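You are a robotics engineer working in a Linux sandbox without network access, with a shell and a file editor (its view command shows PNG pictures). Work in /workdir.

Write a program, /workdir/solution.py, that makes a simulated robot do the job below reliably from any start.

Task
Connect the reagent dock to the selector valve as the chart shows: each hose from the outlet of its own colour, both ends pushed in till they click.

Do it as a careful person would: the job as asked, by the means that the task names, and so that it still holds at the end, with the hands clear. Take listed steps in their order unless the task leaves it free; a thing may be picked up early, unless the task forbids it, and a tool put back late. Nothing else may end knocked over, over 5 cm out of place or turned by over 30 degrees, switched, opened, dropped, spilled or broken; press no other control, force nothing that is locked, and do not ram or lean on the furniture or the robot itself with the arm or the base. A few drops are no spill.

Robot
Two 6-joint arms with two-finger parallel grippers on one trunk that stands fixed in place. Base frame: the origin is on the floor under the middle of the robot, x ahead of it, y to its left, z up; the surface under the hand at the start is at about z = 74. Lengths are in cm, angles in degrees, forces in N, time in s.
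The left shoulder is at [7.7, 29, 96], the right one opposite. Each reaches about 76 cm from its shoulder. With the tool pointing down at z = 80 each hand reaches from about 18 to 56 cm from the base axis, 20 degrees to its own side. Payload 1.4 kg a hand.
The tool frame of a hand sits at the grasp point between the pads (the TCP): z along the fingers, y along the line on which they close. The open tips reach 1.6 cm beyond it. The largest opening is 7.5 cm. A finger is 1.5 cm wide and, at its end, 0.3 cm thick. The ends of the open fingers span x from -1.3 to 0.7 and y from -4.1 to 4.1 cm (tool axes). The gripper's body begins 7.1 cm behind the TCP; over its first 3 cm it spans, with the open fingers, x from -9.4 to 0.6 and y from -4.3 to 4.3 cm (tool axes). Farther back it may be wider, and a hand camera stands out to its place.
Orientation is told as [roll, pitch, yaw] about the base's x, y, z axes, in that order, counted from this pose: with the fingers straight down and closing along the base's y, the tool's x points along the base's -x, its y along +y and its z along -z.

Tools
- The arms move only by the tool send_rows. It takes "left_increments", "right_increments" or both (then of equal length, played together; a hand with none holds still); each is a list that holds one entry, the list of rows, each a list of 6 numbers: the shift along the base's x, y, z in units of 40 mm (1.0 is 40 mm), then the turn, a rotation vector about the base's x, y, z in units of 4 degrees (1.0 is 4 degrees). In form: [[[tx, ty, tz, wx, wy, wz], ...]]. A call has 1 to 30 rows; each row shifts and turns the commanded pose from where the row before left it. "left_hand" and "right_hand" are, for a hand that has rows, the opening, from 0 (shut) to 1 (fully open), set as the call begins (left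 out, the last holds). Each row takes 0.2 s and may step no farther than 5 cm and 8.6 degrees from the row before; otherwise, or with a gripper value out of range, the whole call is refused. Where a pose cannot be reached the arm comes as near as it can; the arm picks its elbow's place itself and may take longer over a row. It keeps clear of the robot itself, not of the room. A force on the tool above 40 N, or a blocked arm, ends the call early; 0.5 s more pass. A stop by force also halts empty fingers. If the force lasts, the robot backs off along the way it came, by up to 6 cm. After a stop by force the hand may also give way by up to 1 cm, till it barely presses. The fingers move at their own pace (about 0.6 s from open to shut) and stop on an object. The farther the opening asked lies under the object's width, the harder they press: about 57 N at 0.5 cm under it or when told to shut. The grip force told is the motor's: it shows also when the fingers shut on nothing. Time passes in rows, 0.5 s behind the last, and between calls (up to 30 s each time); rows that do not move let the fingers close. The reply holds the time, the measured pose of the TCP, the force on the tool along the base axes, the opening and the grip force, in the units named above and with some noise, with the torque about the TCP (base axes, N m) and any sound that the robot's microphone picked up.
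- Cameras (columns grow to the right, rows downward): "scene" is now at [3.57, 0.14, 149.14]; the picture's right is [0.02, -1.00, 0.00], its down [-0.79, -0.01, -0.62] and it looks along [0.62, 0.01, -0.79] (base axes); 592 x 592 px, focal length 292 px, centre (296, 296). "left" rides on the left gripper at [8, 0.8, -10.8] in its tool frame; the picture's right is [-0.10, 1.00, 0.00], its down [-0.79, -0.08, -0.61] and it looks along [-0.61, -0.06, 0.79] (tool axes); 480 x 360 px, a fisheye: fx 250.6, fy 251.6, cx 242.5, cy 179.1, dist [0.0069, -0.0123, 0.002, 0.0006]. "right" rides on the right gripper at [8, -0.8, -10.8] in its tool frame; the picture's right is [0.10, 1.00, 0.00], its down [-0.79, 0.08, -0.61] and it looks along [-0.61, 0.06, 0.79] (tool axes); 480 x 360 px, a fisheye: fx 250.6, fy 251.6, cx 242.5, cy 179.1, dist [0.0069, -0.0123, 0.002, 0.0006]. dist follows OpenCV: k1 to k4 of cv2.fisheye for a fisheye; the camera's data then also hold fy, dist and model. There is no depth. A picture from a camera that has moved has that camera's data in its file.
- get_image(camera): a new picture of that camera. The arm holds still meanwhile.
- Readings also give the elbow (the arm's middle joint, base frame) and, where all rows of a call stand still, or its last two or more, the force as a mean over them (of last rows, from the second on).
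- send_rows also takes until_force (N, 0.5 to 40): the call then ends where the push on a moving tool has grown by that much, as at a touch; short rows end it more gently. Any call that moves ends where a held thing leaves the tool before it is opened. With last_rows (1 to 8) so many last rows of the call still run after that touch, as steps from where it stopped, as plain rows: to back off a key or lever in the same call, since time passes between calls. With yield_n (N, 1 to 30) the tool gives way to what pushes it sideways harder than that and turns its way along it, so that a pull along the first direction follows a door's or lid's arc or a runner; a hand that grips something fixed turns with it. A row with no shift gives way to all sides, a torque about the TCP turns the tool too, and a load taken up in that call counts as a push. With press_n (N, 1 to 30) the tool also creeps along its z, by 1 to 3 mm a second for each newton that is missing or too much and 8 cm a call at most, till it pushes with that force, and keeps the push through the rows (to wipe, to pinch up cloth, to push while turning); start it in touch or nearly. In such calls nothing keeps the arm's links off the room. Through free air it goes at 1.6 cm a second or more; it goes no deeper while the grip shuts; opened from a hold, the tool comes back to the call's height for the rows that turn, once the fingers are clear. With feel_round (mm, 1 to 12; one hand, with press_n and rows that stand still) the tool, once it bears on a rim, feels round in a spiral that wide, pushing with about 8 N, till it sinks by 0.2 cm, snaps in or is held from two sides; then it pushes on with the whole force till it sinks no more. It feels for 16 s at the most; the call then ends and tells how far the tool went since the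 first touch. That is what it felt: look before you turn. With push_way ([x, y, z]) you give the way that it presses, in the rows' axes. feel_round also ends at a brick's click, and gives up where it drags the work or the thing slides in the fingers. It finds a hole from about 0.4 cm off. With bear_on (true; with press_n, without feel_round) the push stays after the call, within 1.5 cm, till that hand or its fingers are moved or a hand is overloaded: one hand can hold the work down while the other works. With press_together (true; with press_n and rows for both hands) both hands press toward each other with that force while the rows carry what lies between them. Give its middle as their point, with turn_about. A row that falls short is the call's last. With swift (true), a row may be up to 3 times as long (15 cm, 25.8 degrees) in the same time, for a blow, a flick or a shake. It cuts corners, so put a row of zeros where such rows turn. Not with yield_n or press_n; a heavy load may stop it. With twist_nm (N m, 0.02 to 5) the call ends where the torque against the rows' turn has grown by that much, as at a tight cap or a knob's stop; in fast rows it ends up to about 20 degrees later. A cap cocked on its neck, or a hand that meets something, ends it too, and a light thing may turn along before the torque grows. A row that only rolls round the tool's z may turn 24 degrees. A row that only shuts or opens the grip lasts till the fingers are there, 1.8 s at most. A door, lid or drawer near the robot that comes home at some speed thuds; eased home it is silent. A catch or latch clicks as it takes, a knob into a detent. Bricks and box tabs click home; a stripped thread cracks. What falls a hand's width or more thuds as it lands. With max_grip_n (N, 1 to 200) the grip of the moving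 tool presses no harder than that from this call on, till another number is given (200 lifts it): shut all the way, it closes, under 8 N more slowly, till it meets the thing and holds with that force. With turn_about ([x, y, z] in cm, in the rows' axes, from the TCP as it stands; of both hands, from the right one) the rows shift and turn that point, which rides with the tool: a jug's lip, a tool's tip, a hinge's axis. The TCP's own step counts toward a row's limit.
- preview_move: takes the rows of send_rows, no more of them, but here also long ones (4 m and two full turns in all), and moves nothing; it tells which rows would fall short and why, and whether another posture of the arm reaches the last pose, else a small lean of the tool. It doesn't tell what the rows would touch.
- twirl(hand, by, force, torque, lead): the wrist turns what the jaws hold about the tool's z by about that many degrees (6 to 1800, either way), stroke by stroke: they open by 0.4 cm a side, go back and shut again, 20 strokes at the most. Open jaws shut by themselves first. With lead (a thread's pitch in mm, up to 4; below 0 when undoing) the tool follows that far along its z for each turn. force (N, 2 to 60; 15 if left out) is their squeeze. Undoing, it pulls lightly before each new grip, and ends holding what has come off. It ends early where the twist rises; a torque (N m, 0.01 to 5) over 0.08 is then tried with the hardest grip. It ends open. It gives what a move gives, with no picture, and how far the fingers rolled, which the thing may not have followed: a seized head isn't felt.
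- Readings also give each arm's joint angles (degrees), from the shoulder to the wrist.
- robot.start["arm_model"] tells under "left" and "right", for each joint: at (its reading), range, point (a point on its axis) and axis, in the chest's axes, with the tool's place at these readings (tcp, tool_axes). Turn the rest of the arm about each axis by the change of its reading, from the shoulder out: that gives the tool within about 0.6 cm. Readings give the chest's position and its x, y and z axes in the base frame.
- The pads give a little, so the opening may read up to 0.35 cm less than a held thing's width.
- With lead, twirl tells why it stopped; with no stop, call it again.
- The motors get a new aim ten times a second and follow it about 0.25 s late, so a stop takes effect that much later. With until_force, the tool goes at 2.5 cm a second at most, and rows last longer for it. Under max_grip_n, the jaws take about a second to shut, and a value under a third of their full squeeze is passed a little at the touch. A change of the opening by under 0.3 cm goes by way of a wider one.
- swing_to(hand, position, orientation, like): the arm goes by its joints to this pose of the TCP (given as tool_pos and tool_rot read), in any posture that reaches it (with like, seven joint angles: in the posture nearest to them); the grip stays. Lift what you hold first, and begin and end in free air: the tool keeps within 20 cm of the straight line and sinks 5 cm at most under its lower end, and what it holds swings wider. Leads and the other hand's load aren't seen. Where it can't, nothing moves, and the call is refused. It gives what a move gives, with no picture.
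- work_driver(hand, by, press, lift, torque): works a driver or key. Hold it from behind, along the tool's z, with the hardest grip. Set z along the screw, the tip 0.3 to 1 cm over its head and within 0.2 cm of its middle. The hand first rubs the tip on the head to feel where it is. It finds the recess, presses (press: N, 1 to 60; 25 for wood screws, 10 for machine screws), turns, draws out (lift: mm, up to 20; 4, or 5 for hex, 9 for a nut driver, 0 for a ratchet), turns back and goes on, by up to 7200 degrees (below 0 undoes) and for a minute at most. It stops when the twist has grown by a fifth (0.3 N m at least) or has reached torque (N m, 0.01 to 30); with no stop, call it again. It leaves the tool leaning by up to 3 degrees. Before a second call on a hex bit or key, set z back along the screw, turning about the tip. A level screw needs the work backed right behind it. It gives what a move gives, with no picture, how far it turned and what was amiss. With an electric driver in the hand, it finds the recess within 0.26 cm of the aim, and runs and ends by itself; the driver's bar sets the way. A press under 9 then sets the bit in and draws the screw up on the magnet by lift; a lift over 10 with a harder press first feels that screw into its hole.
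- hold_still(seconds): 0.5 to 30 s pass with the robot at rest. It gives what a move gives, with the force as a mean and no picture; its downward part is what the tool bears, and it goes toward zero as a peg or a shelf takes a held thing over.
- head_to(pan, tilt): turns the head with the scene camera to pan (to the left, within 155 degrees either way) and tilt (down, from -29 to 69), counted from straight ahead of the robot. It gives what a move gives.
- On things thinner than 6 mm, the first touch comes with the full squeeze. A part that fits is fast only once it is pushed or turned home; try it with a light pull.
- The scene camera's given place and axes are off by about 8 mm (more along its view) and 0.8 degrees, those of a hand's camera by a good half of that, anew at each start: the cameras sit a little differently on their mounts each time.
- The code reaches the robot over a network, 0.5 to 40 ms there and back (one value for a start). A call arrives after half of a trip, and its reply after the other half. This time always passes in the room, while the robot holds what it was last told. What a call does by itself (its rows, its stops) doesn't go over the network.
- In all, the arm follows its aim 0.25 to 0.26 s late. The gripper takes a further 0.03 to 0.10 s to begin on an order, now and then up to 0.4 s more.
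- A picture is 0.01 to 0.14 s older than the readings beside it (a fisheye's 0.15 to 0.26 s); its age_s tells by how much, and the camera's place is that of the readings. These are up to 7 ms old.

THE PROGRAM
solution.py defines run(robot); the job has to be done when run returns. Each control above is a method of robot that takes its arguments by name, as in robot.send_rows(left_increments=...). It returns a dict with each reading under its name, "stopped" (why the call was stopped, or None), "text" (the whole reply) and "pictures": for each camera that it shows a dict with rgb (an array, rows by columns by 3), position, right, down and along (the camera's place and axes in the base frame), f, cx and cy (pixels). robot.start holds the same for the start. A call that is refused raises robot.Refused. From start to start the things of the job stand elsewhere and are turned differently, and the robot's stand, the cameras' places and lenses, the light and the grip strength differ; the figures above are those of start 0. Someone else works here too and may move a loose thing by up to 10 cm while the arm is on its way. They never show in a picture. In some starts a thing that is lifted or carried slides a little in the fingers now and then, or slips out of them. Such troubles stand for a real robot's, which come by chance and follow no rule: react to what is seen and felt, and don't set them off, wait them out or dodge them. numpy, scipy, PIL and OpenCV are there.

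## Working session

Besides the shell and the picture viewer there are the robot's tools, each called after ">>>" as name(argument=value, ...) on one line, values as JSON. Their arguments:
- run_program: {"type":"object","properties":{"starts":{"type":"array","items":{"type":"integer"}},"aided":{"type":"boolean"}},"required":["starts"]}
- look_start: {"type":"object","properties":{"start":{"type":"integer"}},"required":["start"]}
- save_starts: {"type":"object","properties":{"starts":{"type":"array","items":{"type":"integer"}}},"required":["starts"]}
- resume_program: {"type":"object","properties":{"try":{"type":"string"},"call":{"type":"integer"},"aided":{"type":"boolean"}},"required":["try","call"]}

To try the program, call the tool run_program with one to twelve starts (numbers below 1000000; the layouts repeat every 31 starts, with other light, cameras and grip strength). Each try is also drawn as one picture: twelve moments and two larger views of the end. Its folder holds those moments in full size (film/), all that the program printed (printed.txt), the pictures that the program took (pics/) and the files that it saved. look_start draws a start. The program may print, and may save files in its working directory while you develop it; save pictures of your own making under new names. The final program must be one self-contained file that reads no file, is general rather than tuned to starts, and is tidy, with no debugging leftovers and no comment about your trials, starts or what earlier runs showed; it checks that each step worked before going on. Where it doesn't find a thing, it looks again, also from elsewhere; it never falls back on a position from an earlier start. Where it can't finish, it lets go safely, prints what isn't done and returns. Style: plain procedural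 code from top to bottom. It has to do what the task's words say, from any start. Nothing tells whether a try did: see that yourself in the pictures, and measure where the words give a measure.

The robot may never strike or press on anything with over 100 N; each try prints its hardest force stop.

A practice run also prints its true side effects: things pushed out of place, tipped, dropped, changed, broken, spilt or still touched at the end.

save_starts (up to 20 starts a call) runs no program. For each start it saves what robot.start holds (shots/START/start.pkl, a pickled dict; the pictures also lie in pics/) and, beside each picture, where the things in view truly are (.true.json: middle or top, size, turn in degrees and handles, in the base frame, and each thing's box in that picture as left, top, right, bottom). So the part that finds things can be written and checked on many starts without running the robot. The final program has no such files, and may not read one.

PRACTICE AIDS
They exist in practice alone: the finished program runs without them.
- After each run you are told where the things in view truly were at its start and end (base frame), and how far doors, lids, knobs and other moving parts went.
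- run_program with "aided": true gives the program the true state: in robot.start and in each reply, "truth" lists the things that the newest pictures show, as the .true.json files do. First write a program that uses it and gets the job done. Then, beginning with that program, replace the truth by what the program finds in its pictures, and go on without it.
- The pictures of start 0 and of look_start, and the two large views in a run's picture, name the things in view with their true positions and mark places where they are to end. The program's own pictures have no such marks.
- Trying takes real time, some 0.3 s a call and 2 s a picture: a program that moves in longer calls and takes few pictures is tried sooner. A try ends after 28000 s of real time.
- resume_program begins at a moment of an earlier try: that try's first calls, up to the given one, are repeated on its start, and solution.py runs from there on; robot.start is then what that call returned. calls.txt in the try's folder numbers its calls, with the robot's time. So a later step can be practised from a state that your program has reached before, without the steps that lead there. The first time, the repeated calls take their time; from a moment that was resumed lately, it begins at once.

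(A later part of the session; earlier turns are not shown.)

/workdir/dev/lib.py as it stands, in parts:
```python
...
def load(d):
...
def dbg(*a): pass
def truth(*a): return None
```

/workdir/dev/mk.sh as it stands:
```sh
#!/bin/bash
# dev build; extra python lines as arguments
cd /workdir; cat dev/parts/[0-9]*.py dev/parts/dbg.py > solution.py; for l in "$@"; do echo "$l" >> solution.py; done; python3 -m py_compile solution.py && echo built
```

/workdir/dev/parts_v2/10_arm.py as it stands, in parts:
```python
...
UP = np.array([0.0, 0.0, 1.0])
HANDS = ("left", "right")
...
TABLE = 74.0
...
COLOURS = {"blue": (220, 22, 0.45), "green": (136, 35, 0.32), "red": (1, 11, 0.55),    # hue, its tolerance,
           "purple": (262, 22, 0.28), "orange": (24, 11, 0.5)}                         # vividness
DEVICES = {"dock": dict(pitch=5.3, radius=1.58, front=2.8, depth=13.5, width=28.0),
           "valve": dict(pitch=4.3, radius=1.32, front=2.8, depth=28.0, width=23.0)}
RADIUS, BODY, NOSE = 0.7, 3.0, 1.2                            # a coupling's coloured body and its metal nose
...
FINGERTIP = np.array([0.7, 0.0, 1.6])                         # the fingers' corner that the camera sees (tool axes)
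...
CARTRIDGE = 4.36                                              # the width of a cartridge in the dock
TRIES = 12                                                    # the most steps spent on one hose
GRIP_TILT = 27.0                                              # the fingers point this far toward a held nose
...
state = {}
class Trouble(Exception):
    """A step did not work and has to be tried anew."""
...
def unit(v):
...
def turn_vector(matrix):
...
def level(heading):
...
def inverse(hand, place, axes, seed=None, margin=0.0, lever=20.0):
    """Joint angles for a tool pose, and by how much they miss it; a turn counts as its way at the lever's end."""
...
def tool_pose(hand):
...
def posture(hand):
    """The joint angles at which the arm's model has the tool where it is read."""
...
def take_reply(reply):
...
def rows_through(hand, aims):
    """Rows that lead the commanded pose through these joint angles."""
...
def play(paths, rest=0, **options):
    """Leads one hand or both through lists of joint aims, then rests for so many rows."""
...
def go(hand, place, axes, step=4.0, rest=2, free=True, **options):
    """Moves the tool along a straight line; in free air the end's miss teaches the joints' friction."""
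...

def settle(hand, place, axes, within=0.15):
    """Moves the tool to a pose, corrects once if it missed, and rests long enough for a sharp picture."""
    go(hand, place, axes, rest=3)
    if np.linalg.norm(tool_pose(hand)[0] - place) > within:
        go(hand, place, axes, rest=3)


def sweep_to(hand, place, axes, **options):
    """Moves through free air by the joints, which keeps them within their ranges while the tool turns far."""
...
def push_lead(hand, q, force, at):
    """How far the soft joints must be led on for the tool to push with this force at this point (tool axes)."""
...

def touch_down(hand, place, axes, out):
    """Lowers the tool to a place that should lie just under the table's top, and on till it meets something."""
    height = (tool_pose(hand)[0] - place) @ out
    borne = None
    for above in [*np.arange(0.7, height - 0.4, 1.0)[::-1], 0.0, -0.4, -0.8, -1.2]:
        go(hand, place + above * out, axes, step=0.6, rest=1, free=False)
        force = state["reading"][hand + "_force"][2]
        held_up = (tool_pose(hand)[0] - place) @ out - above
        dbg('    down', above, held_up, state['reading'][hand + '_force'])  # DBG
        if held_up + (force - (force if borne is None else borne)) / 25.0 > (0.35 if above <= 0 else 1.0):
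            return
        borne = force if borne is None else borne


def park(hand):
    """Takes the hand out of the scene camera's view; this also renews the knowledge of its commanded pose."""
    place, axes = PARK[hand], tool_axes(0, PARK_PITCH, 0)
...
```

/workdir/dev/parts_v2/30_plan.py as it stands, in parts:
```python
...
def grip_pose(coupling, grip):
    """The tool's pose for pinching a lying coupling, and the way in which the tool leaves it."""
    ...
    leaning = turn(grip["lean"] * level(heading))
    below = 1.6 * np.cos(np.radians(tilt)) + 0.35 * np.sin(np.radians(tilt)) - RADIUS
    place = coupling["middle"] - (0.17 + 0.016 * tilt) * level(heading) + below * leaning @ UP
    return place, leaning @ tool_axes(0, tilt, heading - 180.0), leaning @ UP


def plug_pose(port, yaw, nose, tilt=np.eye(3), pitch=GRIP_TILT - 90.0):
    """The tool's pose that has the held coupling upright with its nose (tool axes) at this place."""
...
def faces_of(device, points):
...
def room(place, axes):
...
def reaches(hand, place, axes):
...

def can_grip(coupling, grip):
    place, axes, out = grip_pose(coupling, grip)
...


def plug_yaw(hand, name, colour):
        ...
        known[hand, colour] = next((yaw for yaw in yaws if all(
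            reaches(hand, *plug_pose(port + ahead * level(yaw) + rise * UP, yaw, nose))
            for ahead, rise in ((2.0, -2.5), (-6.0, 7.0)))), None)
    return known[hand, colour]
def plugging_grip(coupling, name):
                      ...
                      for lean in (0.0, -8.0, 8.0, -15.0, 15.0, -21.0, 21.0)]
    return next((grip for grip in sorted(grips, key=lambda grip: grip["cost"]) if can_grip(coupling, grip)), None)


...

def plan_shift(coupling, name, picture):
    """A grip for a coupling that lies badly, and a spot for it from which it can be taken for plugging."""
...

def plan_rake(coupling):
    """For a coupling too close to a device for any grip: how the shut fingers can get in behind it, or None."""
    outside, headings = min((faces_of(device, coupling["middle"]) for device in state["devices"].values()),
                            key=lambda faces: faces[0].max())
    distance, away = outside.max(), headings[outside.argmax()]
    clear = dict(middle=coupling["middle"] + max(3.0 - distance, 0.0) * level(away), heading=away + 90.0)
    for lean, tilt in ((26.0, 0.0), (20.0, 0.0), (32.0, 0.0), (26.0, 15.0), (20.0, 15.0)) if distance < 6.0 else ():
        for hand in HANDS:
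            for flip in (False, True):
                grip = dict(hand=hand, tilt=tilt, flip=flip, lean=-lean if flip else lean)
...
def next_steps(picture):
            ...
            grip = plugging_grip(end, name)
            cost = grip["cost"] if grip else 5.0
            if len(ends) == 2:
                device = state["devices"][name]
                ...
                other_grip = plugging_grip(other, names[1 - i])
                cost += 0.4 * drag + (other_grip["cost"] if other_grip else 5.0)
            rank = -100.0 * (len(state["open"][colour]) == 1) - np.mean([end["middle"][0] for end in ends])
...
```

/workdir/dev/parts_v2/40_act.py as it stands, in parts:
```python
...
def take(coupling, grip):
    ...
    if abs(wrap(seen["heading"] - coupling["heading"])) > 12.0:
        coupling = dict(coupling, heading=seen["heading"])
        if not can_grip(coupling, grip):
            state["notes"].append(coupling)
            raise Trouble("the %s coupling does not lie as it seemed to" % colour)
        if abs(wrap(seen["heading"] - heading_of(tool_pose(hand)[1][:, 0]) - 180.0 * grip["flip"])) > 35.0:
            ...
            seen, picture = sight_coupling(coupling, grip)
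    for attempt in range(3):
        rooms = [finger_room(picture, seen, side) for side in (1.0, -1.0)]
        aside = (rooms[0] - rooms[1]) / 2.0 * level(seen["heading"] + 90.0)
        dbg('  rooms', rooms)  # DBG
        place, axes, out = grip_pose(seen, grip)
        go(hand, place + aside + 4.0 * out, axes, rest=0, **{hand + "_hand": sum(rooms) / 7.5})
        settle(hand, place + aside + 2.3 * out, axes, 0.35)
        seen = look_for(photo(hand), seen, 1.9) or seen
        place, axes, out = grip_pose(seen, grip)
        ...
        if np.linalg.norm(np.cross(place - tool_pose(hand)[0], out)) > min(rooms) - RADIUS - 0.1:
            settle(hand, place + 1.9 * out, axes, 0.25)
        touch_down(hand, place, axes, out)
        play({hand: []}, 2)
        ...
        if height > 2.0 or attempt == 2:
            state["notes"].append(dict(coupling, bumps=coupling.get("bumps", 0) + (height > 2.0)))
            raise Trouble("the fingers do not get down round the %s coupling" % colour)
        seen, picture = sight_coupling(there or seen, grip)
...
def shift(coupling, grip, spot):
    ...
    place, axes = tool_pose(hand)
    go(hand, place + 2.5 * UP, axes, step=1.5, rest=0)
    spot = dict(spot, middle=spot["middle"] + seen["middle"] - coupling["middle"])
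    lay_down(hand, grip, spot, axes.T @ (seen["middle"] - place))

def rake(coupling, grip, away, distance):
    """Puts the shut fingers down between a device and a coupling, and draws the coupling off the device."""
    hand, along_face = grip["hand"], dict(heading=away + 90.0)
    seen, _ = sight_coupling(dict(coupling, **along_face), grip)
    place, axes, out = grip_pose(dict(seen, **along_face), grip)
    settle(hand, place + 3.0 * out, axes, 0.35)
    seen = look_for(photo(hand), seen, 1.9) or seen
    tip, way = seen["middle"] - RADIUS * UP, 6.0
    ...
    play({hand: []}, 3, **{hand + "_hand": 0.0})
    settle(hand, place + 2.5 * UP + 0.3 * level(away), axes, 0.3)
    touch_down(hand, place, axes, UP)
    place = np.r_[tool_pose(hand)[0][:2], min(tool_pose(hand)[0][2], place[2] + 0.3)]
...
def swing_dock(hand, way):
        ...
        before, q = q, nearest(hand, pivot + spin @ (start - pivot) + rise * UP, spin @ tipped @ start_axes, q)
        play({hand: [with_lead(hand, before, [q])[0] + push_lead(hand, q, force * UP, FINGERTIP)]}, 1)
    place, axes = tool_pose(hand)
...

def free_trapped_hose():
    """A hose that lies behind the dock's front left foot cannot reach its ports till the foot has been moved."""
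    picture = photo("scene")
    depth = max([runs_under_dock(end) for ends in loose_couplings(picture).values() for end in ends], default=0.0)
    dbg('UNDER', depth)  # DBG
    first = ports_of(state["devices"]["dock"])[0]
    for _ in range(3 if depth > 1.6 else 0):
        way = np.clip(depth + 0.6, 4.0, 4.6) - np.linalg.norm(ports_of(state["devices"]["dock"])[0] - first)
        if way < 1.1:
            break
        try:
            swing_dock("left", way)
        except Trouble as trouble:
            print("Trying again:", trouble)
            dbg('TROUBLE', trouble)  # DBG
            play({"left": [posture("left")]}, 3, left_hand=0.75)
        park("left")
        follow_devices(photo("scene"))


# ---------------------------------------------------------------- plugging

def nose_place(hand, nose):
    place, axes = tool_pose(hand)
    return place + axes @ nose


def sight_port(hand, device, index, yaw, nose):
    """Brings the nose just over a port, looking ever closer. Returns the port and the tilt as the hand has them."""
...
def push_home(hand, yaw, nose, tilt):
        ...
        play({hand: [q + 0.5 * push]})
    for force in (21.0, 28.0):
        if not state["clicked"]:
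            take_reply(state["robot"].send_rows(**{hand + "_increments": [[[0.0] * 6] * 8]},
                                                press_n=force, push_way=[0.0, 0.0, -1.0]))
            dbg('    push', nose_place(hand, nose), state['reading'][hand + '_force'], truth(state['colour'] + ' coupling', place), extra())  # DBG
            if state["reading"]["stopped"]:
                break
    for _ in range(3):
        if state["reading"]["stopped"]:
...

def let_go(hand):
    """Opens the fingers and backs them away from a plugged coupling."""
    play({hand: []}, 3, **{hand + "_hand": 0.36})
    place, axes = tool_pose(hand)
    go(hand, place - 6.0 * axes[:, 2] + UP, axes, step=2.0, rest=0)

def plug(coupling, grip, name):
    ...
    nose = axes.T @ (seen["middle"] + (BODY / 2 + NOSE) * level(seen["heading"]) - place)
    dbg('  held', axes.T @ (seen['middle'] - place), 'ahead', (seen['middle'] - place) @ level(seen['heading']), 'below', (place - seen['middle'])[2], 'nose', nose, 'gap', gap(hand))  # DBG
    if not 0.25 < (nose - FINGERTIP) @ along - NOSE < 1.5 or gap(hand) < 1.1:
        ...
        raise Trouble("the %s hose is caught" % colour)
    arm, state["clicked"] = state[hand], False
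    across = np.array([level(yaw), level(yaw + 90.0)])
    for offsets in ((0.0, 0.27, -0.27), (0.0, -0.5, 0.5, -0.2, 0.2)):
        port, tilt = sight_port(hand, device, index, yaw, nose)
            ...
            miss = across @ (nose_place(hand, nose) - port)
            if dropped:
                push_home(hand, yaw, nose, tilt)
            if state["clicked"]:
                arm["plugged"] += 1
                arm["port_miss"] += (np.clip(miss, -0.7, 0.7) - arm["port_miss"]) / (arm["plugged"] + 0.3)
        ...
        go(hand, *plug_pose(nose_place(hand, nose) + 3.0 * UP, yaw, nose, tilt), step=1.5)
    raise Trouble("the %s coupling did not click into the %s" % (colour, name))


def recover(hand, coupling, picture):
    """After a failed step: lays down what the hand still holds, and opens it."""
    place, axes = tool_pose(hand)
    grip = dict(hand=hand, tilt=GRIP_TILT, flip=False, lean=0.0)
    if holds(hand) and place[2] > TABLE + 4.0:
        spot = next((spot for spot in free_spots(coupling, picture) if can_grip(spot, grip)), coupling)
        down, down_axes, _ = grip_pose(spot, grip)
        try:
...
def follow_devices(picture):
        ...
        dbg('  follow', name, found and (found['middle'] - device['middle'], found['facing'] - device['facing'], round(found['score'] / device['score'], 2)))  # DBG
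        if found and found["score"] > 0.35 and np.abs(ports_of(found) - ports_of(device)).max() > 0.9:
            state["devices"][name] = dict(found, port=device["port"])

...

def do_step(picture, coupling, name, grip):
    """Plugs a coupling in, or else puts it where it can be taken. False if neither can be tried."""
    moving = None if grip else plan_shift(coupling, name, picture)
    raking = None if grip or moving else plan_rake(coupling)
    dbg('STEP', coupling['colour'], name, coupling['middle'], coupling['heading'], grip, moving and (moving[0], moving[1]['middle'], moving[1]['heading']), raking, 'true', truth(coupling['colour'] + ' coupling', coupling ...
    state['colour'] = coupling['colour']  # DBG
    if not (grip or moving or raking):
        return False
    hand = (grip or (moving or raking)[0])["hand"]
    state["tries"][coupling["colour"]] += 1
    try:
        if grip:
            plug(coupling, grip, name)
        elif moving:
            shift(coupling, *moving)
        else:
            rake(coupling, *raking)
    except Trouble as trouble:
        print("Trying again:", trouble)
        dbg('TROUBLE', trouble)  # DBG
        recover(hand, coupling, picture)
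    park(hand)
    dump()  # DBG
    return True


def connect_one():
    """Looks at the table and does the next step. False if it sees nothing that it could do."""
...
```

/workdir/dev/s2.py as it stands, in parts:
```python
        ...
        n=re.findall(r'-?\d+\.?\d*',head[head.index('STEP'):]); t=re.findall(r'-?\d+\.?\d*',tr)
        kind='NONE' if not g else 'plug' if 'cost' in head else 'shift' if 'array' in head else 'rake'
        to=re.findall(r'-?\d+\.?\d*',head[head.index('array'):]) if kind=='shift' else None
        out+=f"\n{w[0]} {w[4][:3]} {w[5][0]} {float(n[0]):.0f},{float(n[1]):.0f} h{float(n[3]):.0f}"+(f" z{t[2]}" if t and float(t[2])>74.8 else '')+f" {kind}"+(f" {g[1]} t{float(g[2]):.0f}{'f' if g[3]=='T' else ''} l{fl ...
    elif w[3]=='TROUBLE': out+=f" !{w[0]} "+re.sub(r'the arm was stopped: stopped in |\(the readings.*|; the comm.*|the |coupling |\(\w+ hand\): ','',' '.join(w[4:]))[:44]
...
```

```bash
cd /workdir; python3 - <<'E'
import re
def sub(f,a,b):
    s=open(f).read(); assert s.count(a)==1,(f,a,s.count(a)); open(f,'w').write(s.replace(a,b))
def repl(f,name,new):
    s=open(f).read(); m=re.search(r'^def %s\(.*?(?=^\n\n(?:def |# -)|\Z)'%name,s,re.S|re.M); assert m,name
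    open(f,'w').write(s[:m.start()]+new.lstrip('\n')+s[m.end():])
A,P,C='dev/parts/10_arm.py','dev/parts/30_plan.py','dev/parts/40_act.py'
sub(A,'TRIES = 12 ','TRIES = 16 ')
repl(A,'touch_down','''
def touch_down(hand, place, axes, out):
    """Lowers the tool to a place that should lie just under the table's top, and on till it meets something."""
    height = (tool_pose(hand)[0] - place) @ out
    borne, lead = None, np.zeros(3)
    for above in [*np.arange(0.7, height - 0.4, 1.0)[::-1], 0.0, -0.4, -0.8, -1.2]:
        go(hand, place + lead + above * out, axes, step=0.6, rest=1, free=False)
        force = state["reading"][hand + "_force"][2]
        off = tool_pose(hand)[0] - place - above * out
        held_up, astray = off @ out, off - (off @ out) * out
        dbg('    down', above, held_up, astray, state['reading'][hand + '_force'])  # DBG
        if held_up + (force - (force if borne is None else borne)) / 25.0 > (0.35 if above <= 0 else 1.0):
            return
        borne = force if borne is None else borne
        lead = lead - np.clip(np.linalg.norm(astray) - 0.2, 0.0, 0.6) * unit(astray)
''')
sub(P,'''    below = 1.6 * np.cos(np.radians(tilt)) + 0.35 * np.sin(np.radians(tilt)) - RADIUS
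''','''    below = 1.6 * np.cos(np.radians(tilt)) + (0.35 if tilt > 0 else -0.7) * np.sin(np.radians(tilt)) - RADIUS
''')
repl(P,'reaches','''
def nearest_face(coupling):
    """How far a coupling lies from the nearest device, and the heading that leads off that device."""
    outside, headings = min((faces_of(device, coupling["middle"]) for device in state["devices"].values()),
                            key=lambda faces: faces[0].max())
    return outside.max(), headings[outside.argmax()]


def ease(hand, place, axes):
    """How far, in this pose, the joints keep from their limits and the elbow from being nearly straight."""
    q, miss = inverse(hand, place, axes)
    low, high = state[hand]["range"].T
    return min(*(q - low), *(high - q), q[2] - 12.0) if miss < 0.05 else 0.0
''')
repl(P,'can_grip','''
def grip_cost(coupling, grip):
    """What speaks against taking the coupling with this grip; infinite if it cannot be done."""
    place, axes, out = grip_pose(coupling, grip)
    distance, away = nearest_face(coupling)
    give = max(2.6 - distance, 0.0) * level(away) * grip.get("tight", False)
    if room(place + give, axes) < 0.8 + 0.7 * coupling.get("bumps", 0):
        return np.inf
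    least = np.inf
    for rise in (0.0, 6.0):
        least = min(least, ease(grip["hand"], place + rise * out, axes))
        if least < 4.0:
            return np.inf
    failures = sum(all(tried[key] == grip[key] for key in ("hand", "tilt", "flip")) and abs(tried["lean"] - grip["lean"]) < 9.0
                   for tried in coupling.get("tried", []))
    return grip["cost"] + max(10.0 - least, 0.0) / 2.0 + 4.0 * failures


def best_grips(coupling, grips, count):
    """So many of these grips as suit the coupling best, each with its whole cost."""
    best = []
    for grip in sorted(grips, key=lambda grip: grip["cost"]):
        if len(best) >= count and grip["cost"] >= best[count - 1]["cost"]:
            break
        best = sorted(best + [dict(grip, cost=grip_cost(coupling, grip))], key=lambda grip: grip["cost"])
    return [grip for grip in best[:count] if grip["cost"] < np.inf]
''')
sub(P,'''            reaches(hand, *plug_pose(port + ahead * level(yaw) + rise * UP, yaw, nose))
''','''            ease(hand, *plug_pose(port + ahead * level(yaw) + rise * UP, yaw, nose)) > 4.0
''')
sub(P,'''    return next((grip for grip in sorted(grips, key=lambda grip: grip["cost"]) if can_grip(coupling, grip)), None)
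''','''    return next(iter(best_grips(coupling, grips, 1)), None)
''')
repl(P,'plan_shift','''
def good_spots(coupling, name, picture):
    """The free spots from which a coupling can be taken for plugging, even if it comes to lie a little off."""
    for spot in free_spots(coupling, picture)[:400]:
        strays = (plugging_grip(dict(spot, middle=spot["middle"] + [1.0, side, 0.0], heading=spot["heading"] + 6.0 * side), name)
                  for side in (-1.5, 1.5))
        if all(grip and grip["cost"] < 4.5 for grip in strays):
            yield spot


def plan_shift(coupling, name, picture):
    """A grip for a coupling that lies badly, and a spot for it from which it can be taken for plugging."""
    grips = [dict(hand=hand, tilt=tilt, flip=flip, lean=lean, cost=abs(lean) / 12.0 + abs(tilt) / 20.0)
             for lean in (0.0, -10.0, 10.0, -20.0, 20.0) for tilt in (0.0, 12.0, GRIP_TILT, -12.0, -22.0)
             for flip in (False, True) for hand in HANDS]
    # In a tight grip, one finger slides down a device's face and wedges the coupling off it.
    grips += [dict(grip, lean=1.2 * grip["lean"], cost=grip["cost"] + 2.0, tight=True)
              for grip in grips if abs(grip["lean"]) == 20.0 and abs(grip["tilt"]) < 15.0]
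    grips = best_grips(coupling, grips, 4)
    for spot in good_spots(coupling, name, picture) if grips else []:
        for grip in grips:
            if grip_cost(spot, grip) < np.inf:
                return grip, spot
    return None
''')
repl(P,'plan_rake','''
def plan_rake(coupling):
    """For a coupling close to a device: a pose in which the shut fingers can get in behind it, or None."""
    distance, away = nearest_face(coupling)
    clear = dict(middle=coupling["middle"] + max(3.0 - distance, 0.0) * level(away), heading=away + 90.0)
    grips = [dict(hand=hand, tilt=tilt, flip=flip, lean=-lean if flip else lean, cost=abs(lean - 26.0) / 8.0 + tilt / 10.0)
             for lean in (26.0, 20.0, 32.0) for tilt in (0.0, 15.0) for flip in (False, True) for hand in HANDS]
    return next(iter(best_grips(clear, grips, 1)), None) if distance < 6.0 else None
''')
sub(P,'''            cost = grip["cost"] if grip else 5.0
''','''            cost = min(grip["cost"], 5.0) if grip else 5.0
''')
sub(P,'''(other_grip["cost"] if other_grip else 5.0)''','''(min(other_grip["cost"], 5.0) if other_grip else 5.0)''')
sub(C,'''        if not can_grip(coupling, grip):
''','''        if grip_cost(coupling, grip) == np.inf:
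''')
sub(C,'''    for attempt in range(3):
        rooms = [finger_room(picture, seen, side) for side in (1.0, -1.0)]
''','''    widest, shy, pace = (1.25, 0.6 * level(nearest_face(coupling)[1]), 0.8) if grip.get("tight") else (1.6, 0.0, 4.0)
    for attempt in range(3):
        rooms = [min(finger_room(picture, seen, side), widest) for side in (1.0, -1.0)]
''')
sub(C,'''        go(hand, place + aside + 4.0 * out, axes, rest=0, **{hand + "_hand": sum(rooms) / 7.5})
        settle(hand, place + aside + 2.3 * out, axes, 0.35)
''','''        go(hand, place + aside + shy + 4.0 * out, axes, step=pace, rest=0, **{hand + "_hand": sum(rooms) / 7.5})
        settle(hand, place + aside + shy + 2.3 * out, axes, 0.35, pace)
''')
sub(C,'''            settle(hand, place + 1.9 * out, axes, 0.25)
''','''            settle(hand, place + 1.9 * out, axes, 0.25, pace)
''')
sub(A,'''def settle(hand, place, axes, within=0.15):''','''def settle(hand, place, axes, within=0.15, step=4.0):''')
sub(A,'''    go(hand, place, axes, rest=3)
    if np.linalg.norm(tool_pose(hand)[0] - place) > within:
        go(hand, place, axes, rest=3)
''','''    go(hand, place, axes, step, rest=3)
    if np.linalg.norm(tool_pose(hand)[0] - place) > within:
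        go(hand, place, axes, step, rest=3)
''')
sub(C,'''    go(hand, place + 2.5 * UP, axes, step=1.5, rest=0)
    spot = dict''','''    go(hand, place + 2.5 * grip_pose(seen, grip)[2], axes, step=1.5, rest=0)
    spot = dict''')
sub(C,'''def rake(coupling, grip, away, distance):''','''def rake(coupling, grip):''')
sub(C,'''    hand, along_face = grip["hand"], dict(heading=away + 90.0)
''','''    distance, away = nearest_face(coupling)
    hand, along_face = grip["hand"], dict(heading=away + 90.0)
''')
sub(C,'''    settle(hand, place + 3.0 * out, axes, 0.35)
    seen = look_for''','''    play({hand: []}, 2, **{hand + "_hand": 0.3})
    settle(hand, place + 3.0 * out + 0.6 * level(away), axes, 0.35, 0.8)
    seen = look_for''')
sub(C,'''    settle(hand, place + 2.5 * UP + 0.3 * level(away), axes, 0.3)
''','''    settle(hand, place + 2.5 * UP + 0.3 * level(away), axes, 0.3, 0.6)
''')
sub(C,'''push_lead(hand, q, force * UP, FINGERTIP)]}, 1)''','''push_lead(hand, q, force * UP, FINGERTIP)]})''')
repl(C,'sight_port','''
def carried_over(ports, tilt, way):
    """Where a hand will see the ports after its camera has gone this way: it sits a little askew of its readings."""
    return ports + way - tilt @ way


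def sight_port(hand, device, index, yaw, nose):
    """Brings the nose just over a port, looking ever closer. Returns the port and the tilt as the hand has them."""
    ports, tilt = ports_of(device) + device.setdefault("bias", {}).get(hand, 0.0), np.eye(3)
    sweep_to(hand, *plug_pose(ports[index] - 8.0 * level(yaw) + 8.0 * UP, yaw, nose, tilt, GRIP_TILT - 82.0))
    for back, rise, dip in ((5.5, 6.0, 8.0), (6.5, 8.0, 14.0), (4.0, 6.5, 18.0)):
        go(hand, *plug_pose(ports[index] - back * level(yaw) + rise * UP, yaw, nose, tilt, GRIP_TILT - 90.0 + dip), rest=3)
        picture = photo(hand)
        seen = locate_ports(picture, device, ports, tilt, 1.0)
        dbg('  wide', seen and (seen[0][index], turn_vector(seen[1])), state.get('fit', [0, 0])[:2])  # DBG
        if seen:
            break
    else:
        raise Trouble("the ports of the %s cannot be made out" % device["name"])
    ports, tilt = seen
    device["bias"][hand] = ports[index] - ports_of(device)[index]
    for back, rise, scope in ((2.5, 3.5, 0.35), (0.7, 1.7, 0.15)):
        settle(hand, *plug_pose(ports[index] - back * level(yaw) + rise * UP, yaw, nose, tilt), 0.15 * back + 0.1)
        eye, picture = picture["position"], photo(hand)
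        ports = carried_over(ports, tilt, picture["position"] - eye)
        seen = locate_ports(picture, device, ports, tilt, scope)
        dbg('  near', seen and (seen[0][index], turn_vector(seen[1])), state.get('fit', [0, 0])[:2], 'nose', nose_place(hand, nose), 'true', truth(state['colour'] + ' coupling', ports[index]))  # DBG
        ports, tilt = seen or (ports, tilt)
    return carried_over(ports[index], tilt, ports[index] - nose_place(hand, nose)), tilt
''')
sub(C,'''    for force in (21.0, 28.0):
        if not state["clicked"]:
            take_reply(state["robot"].send_rows(**{hand + "_increments": [[[0.0] * 6] * 8]},
                                                press_n=force, push_way=[0.0, 0.0, -1.0]))
            dbg('    push', nose_place(hand, nose), state['reading'][hand + '_force'], truth(state['colour'] + ' coupling', place), extra())  # DBG
            if state["reading"]["stopped"]:
                break
''','''    for force in (17.0, 23.0, 28.0):
        # Leading the joints on keeps the push upright. A click that took more than the first push is pushed after.
        clicked, aim = state["clicked"], state[hand]["aim"]
        aims = [aim + part * push * (force < 25.0) for part in np.linspace(0.1, 0.6, 6)]
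        take_reply(state["robot"].send_rows(**{hand + "_increments": [rows_through(hand, aims) + [[0.0] * 6] * 2]},
                                            press_n=force, push_way=[0.0, 0.0, -1.0]))
        state[hand]["aim"] = aims[-1]
        dbg('    push', nose_place(hand, nose), state['reading'][hand + '_force'], truth(state['colour'] + ' coupling', place), extra())  # DBG
        slid = np.linalg.norm((tool_pose(hand)[0] - place)[:2]) > 1.5
        if state["reading"]["stopped"] or slid or clicked or (state["clicked"] and force < 20.0):
            break
''')
sub(C,'''    dbg('  held', axes.T''','''    nose[1] = np.clip(nose[1], -0.12, 0.12)
    dbg('  held', axes.T''')
sub(C,'''    arm, state["clicked"] = state[hand], False
''','''    arm, pushes, state["clicked"] = state[hand], 0, False
''')
sub(C,'''(0.0, -0.5, 0.5, -0.2, 0.2)):''','''(0.0, -0.5, 0.5, -0.2, 0.2, -0.8, 0.8)):''')
sub(C,'''            if dropped:
                push_home(hand, yaw, nose, tilt)
''','''            if dropped:
                pushes += 1
                push_home(hand, yaw, nose, tilt)
''')
sub(C,'''                let_go(hand)
                return
''','''                let_go(hand)
                return
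            if pushes == 2:
                raise Trouble("the %s coupling does not click into the %s" % (colour, name))
''')
sub(C,'''    raise Trouble("the %s coupling did not click into the %s" % (colour, name))''','''    raise Trouble("the %s coupling did not find its port in the %s" % (colour, name))''')
sub(C,'''def recover(hand, coupling, picture):''','''def recover(hand, coupling, name, picture):''')
sub(C,'''    grip = dict(hand=hand, tilt=GRIP_TILT, flip=False, lean=0.0)
    if holds(hand) and place[2] > TABLE + 4.0:
        spot = next((spot for spot in free_spots(coupling, picture) if can_grip(spot, grip)), coupling)
''','''    grip = dict(hand=hand, tilt=GRIP_TILT, flip=False, lean=0.0, cost=0.0)
    if holds(hand) and place[2] > TABLE + 4.0:
        spot = next((spot for spot in good_spots(coupling, name, picture) if grip_cost(spot, grip) < np.inf), coupling)
''')
sub(C,'''found["score"] > 0.35 and''','''found["score"] > 0.75 * device["score"] and''')
sub(C,'''dict(found, port=device["port"])''','''dict(found, port=device["port"], score=device["score"])''')
repl(C,'do_step','''
def do_step(picture, coupling, name, grip):
    """Plugs a coupling in, or else puts it where it can be taken. False if neither can be tried."""
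    options = [(grip["cost"], plug, grip, name)] if grip else []
    if not grip or grip["cost"] > 4.5:
        moving, raking = plan_shift(coupling, name, picture), plan_rake(coupling)
        options += [(4.5 + moving[0]["cost"] / 2.0, shift, *moving)] if moving else []
        options += [(7.5 + 3.0 * coupling.get("rakes", 0), rake, raking)] if raking else []
    state['colour'] = coupling['colour']  # DBG
    if not options:
        dbg('STEP', coupling['colour'], name, coupling['middle'], coupling['heading'], None, 'true', truth(coupling['colour'] + ' coupling', coupling['middle']))  # DBG
        return False
    _, action, grip, *details = min(options, key=lambda option: option[0])
    dbg('STEP', coupling['colour'], name, coupling['middle'], coupling['heading'], grip, action.__name__, (details[0]['middle'], details[0]['heading']) if action is shift else '', 'true', truth(coupling['colour'] + ' coupling', coupling['middle']))  # DBG
    state["tries"][coupling["colour"]] += 1
    state["notes"].append(dict(colour=coupling["colour"], middle=coupling["middle"], tried=coupling.get("tried", []) + [grip],
                               rakes=coupling.get("rakes", 0) + (action is rake)))
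    try:
        action(coupling, grip, *details)
    except Trouble as trouble:
        print("Trying again:", trouble)
        dbg('TROUBLE', trouble)  # DBG
        recover(grip["hand"], coupling, name, picture)
    park(grip["hand"])
    dump()  # DBG
    return True
''')
sub(C,'''            state["notes"].append(coupling)
''','''            state["notes"][-1]["heading"] = seen["heading"]
''')
sub(C,'''            state["notes"].append(dict(coupling, bumps=coupling.get("bumps", 0) + (height > 2.0)))
''','''            state["notes"][-1]["bumps"] = coupling.get("bumps", 0) + (height > 2.0)
''')
sub('dev/s2.py',"""kind='NONE' if not g else 'plug' if 'cost' in head else 'shift' if 'array' in head else 'rake'""","""kind='NONE' if not g else 'plug' if '} plug' in head else 'shift' if '} shift' in head else 'rake'""")
sub('dev/s2.py',"""l{float(g[4]):.0f}" if g""","""l{float(g[4]):.0f}{'T' if 'tight' in head else ''}" if g""")
E
dev/mk.sh; grep -n "can_grip\|reaches(" solution.py; python3 - <<'E'
import sys; sys.path.insert(0,'/workdir/dev')
exec(open('/workdir/dev/lib.py').read())
import time
for d,c in (('035_start24',(11,323,822)),('035_start26',(146,689)),('035_start22',(261,931)),('035_start7',(67,784)),('035_start18',(127,))):
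    L=load(d); p0=develop([r for n,k,r in L if n=='get_image' and k['camera']=='scene'][0]['pictures']['scene'])
    dock,valve=find_device(p0,'dock'),find_device(p0,'valve'); dock['port'],valve['port']=outlet_colours(p0,dock),read_chart(p0,dock)
    state.update(devices=dict(dock=dock,valve=valve),tries=dict.fromkeys(COLOURS,0))
    for i in c:
        state['open']={c:list(DEVICES) for c in COLOURS}
        for l in open(f'/workdir/runs/{d}/dbg.txt'):
            w=l.split()
            if len(w)>4 and w[3]=='STEP':
                col,nm=w[4:6]
                if int(w[0])>=i: break
            if len(w)>4 and w[3]=='plugged': state['open'][col].remove(nm)
        j=i
        while L[j][0]!='get_image': j-=1
        p=develop(L[j][2]['pictures']['scene']); t=time.time()
        for s in next_steps(p):
            e=s['coupling']
            if e['colour']==col and s['name']==nm:
                m=plan_shift(e,nm,p); f=lambda g:g and ' '.join('%s'%(round(float(v),1) if not isinstance(v,(str,bool)) else v) for v in g.values())
                print(d[9:],i,col,nm,e['middle'][:2],round(e['heading']),'d%.1f'%nearest_face(e)[0],'|',f(s['grip']),'|',m and (f(m[0]),m[1]['middle'][:2],round(m[1]['heading'])),'|',f(plan_rake(e)),'%.0fs'%(time.time()-t))
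E
```

```text
built
24 11 purple dock [48.8 38. ] 86 d3.8 | None | ('left 0.0 True 10.0 0.8', array([46.8, 39.8]), 75) | left 0.0 False 26.0 0.0 4s
24 323 red valve [52.55 -0.75] -105 d0.8 | None | ('left 0.0 True -24.0 3.7 True', array([44.8, -2.2]), -108) | left 0.0 False 26.0 0.0 2s
24 822 red valve [44.3  -1.75] -173 d8.4 | None | ('left -12.0 False 0.0 0.6', array([36.8, -0.2]), -179) | None 2s
26 146 purple dock [51.8  17.75] 94 d0.3 | None | ('left 0.0 False -24.0 3.7 True', array([43.8, 22.8]), 96) | left 0.0 False 26.0 0.0 3s
26 689 purple dock [51.8 21.5] 91 d0.4 | None | ('left 0.0 False -24.0 3.7 True', array([42.8, 22.8]), 101) | left 0.0 False 26.0 0.0 1s
22 261 blue valve [48.05 -4.  ] -89 d1.8 | None | ('left 0.0 True -24.0 3.7 True', array([42.8, -5. ]), -89) | right 0.0 False 26.0 0.0 2s
22 931 orange valve [41.8  -7.75] -171 d7.8 | None | ('left -12.0 False 0.0 0.6', array([33.8, -7. ]), -176) | None 2s
7 67 purple dock [50.95 51.5 ] 78 d7.4 | None | ('left -12.0 True 0.0 0.6', array([35.2, 50.2]), 115) | None 4s
7 784 purple valve [45.2  -0.25] -69 d3.5 | right 27.0 False 15.0 1.9 | ('right 0.0 False 10.0 0.8', array([42.2, -1.8]), -82) | right 0.0 False 26.0 0.0 1s
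18 127 purple dock [49.45 45.75] 79 d6.1 | None | ('left 0.0 True 0.0 0.0', array([35.2, 46.2]), 109) | None 4s
```

```bash
cd /workdir; cat > dev/ed.py <<'E'
import re
def sub(f,a,b):
    s=open(f).read(); assert s.count(a)==1,(f,a,s.count(a)); open(f,'w').write(s.replace(a,b))
def repl(f,name,new):
    s=open(f).read(); m=re.search(r'^def %s\(.*?(?=^\n\n(?:def |# -)|\Z)'%name,s,re.S|re.M); assert m,name
    open(f,'w').write(s[:m.start()]+new.lstrip('\n')+s[m.end():])
A,S,P,C=['/workdir/dev/parts/%s.py'%n for n in ('10_arm','20_see','30_plan','40_act')]
E
python3 - <<'E'
exec(open('/workdir/dev/ed.py').read())
sub(C,'''        coupling = dict(coupling, heading=seen["heading"])
        if grip_cost(coupling, grip) == np.inf:
            state["notes"][-1]["heading"] = seen["heading"]
''','''        coupling = dict(coupling, heading=seen["heading"])
        state["notes"][-1]["heading"] = seen["heading"]
        if grip_cost(coupling, grip) == np.inf:
''')
repl(C,'free_trapped_hose','''
def free_trapped_hose():
    """A hose that lies behind the dock's front left foot cannot reach its ports till the foot has been moved."""
    ends = [end for ends in loose_couplings(photo("scene")).values() for end in ends]
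    trapped = max(ends, key=runs_under_dock, default=None)
    dbg('UNDER', trapped and runs_under_dock(trapped))  # DBG
    if not trapped or runs_under_dock(trapped) < 1.6:
        return
    first = ports_of(state["devices"]["dock"])[0]
    way = whole_way = np.clip(runs_under_dock(trapped) + 0.6, 4.0, 4.6)
    for _ in range(4):
        try:
            swing_dock("left", way)
        except Trouble as trouble:
            print("Trying again:", trouble)
            dbg('TROUBLE', trouble)  # DBG
            play({"left": [posture("left")]}, 3, left_hand=0.75)
        park("left")
        follow_devices(photo("scene"))
        way = whole_way - np.linalg.norm(ports_of(state["devices"]["dock"])[0] - first)
        if way < 1.1:
            return
    print("The %s hose stays caught under the dock, and is left alone." % trapped["colour"])
    state["tries"][trapped["colour"]] = TRIES
''')
E
dev/mk.sh
```

```text
built
```

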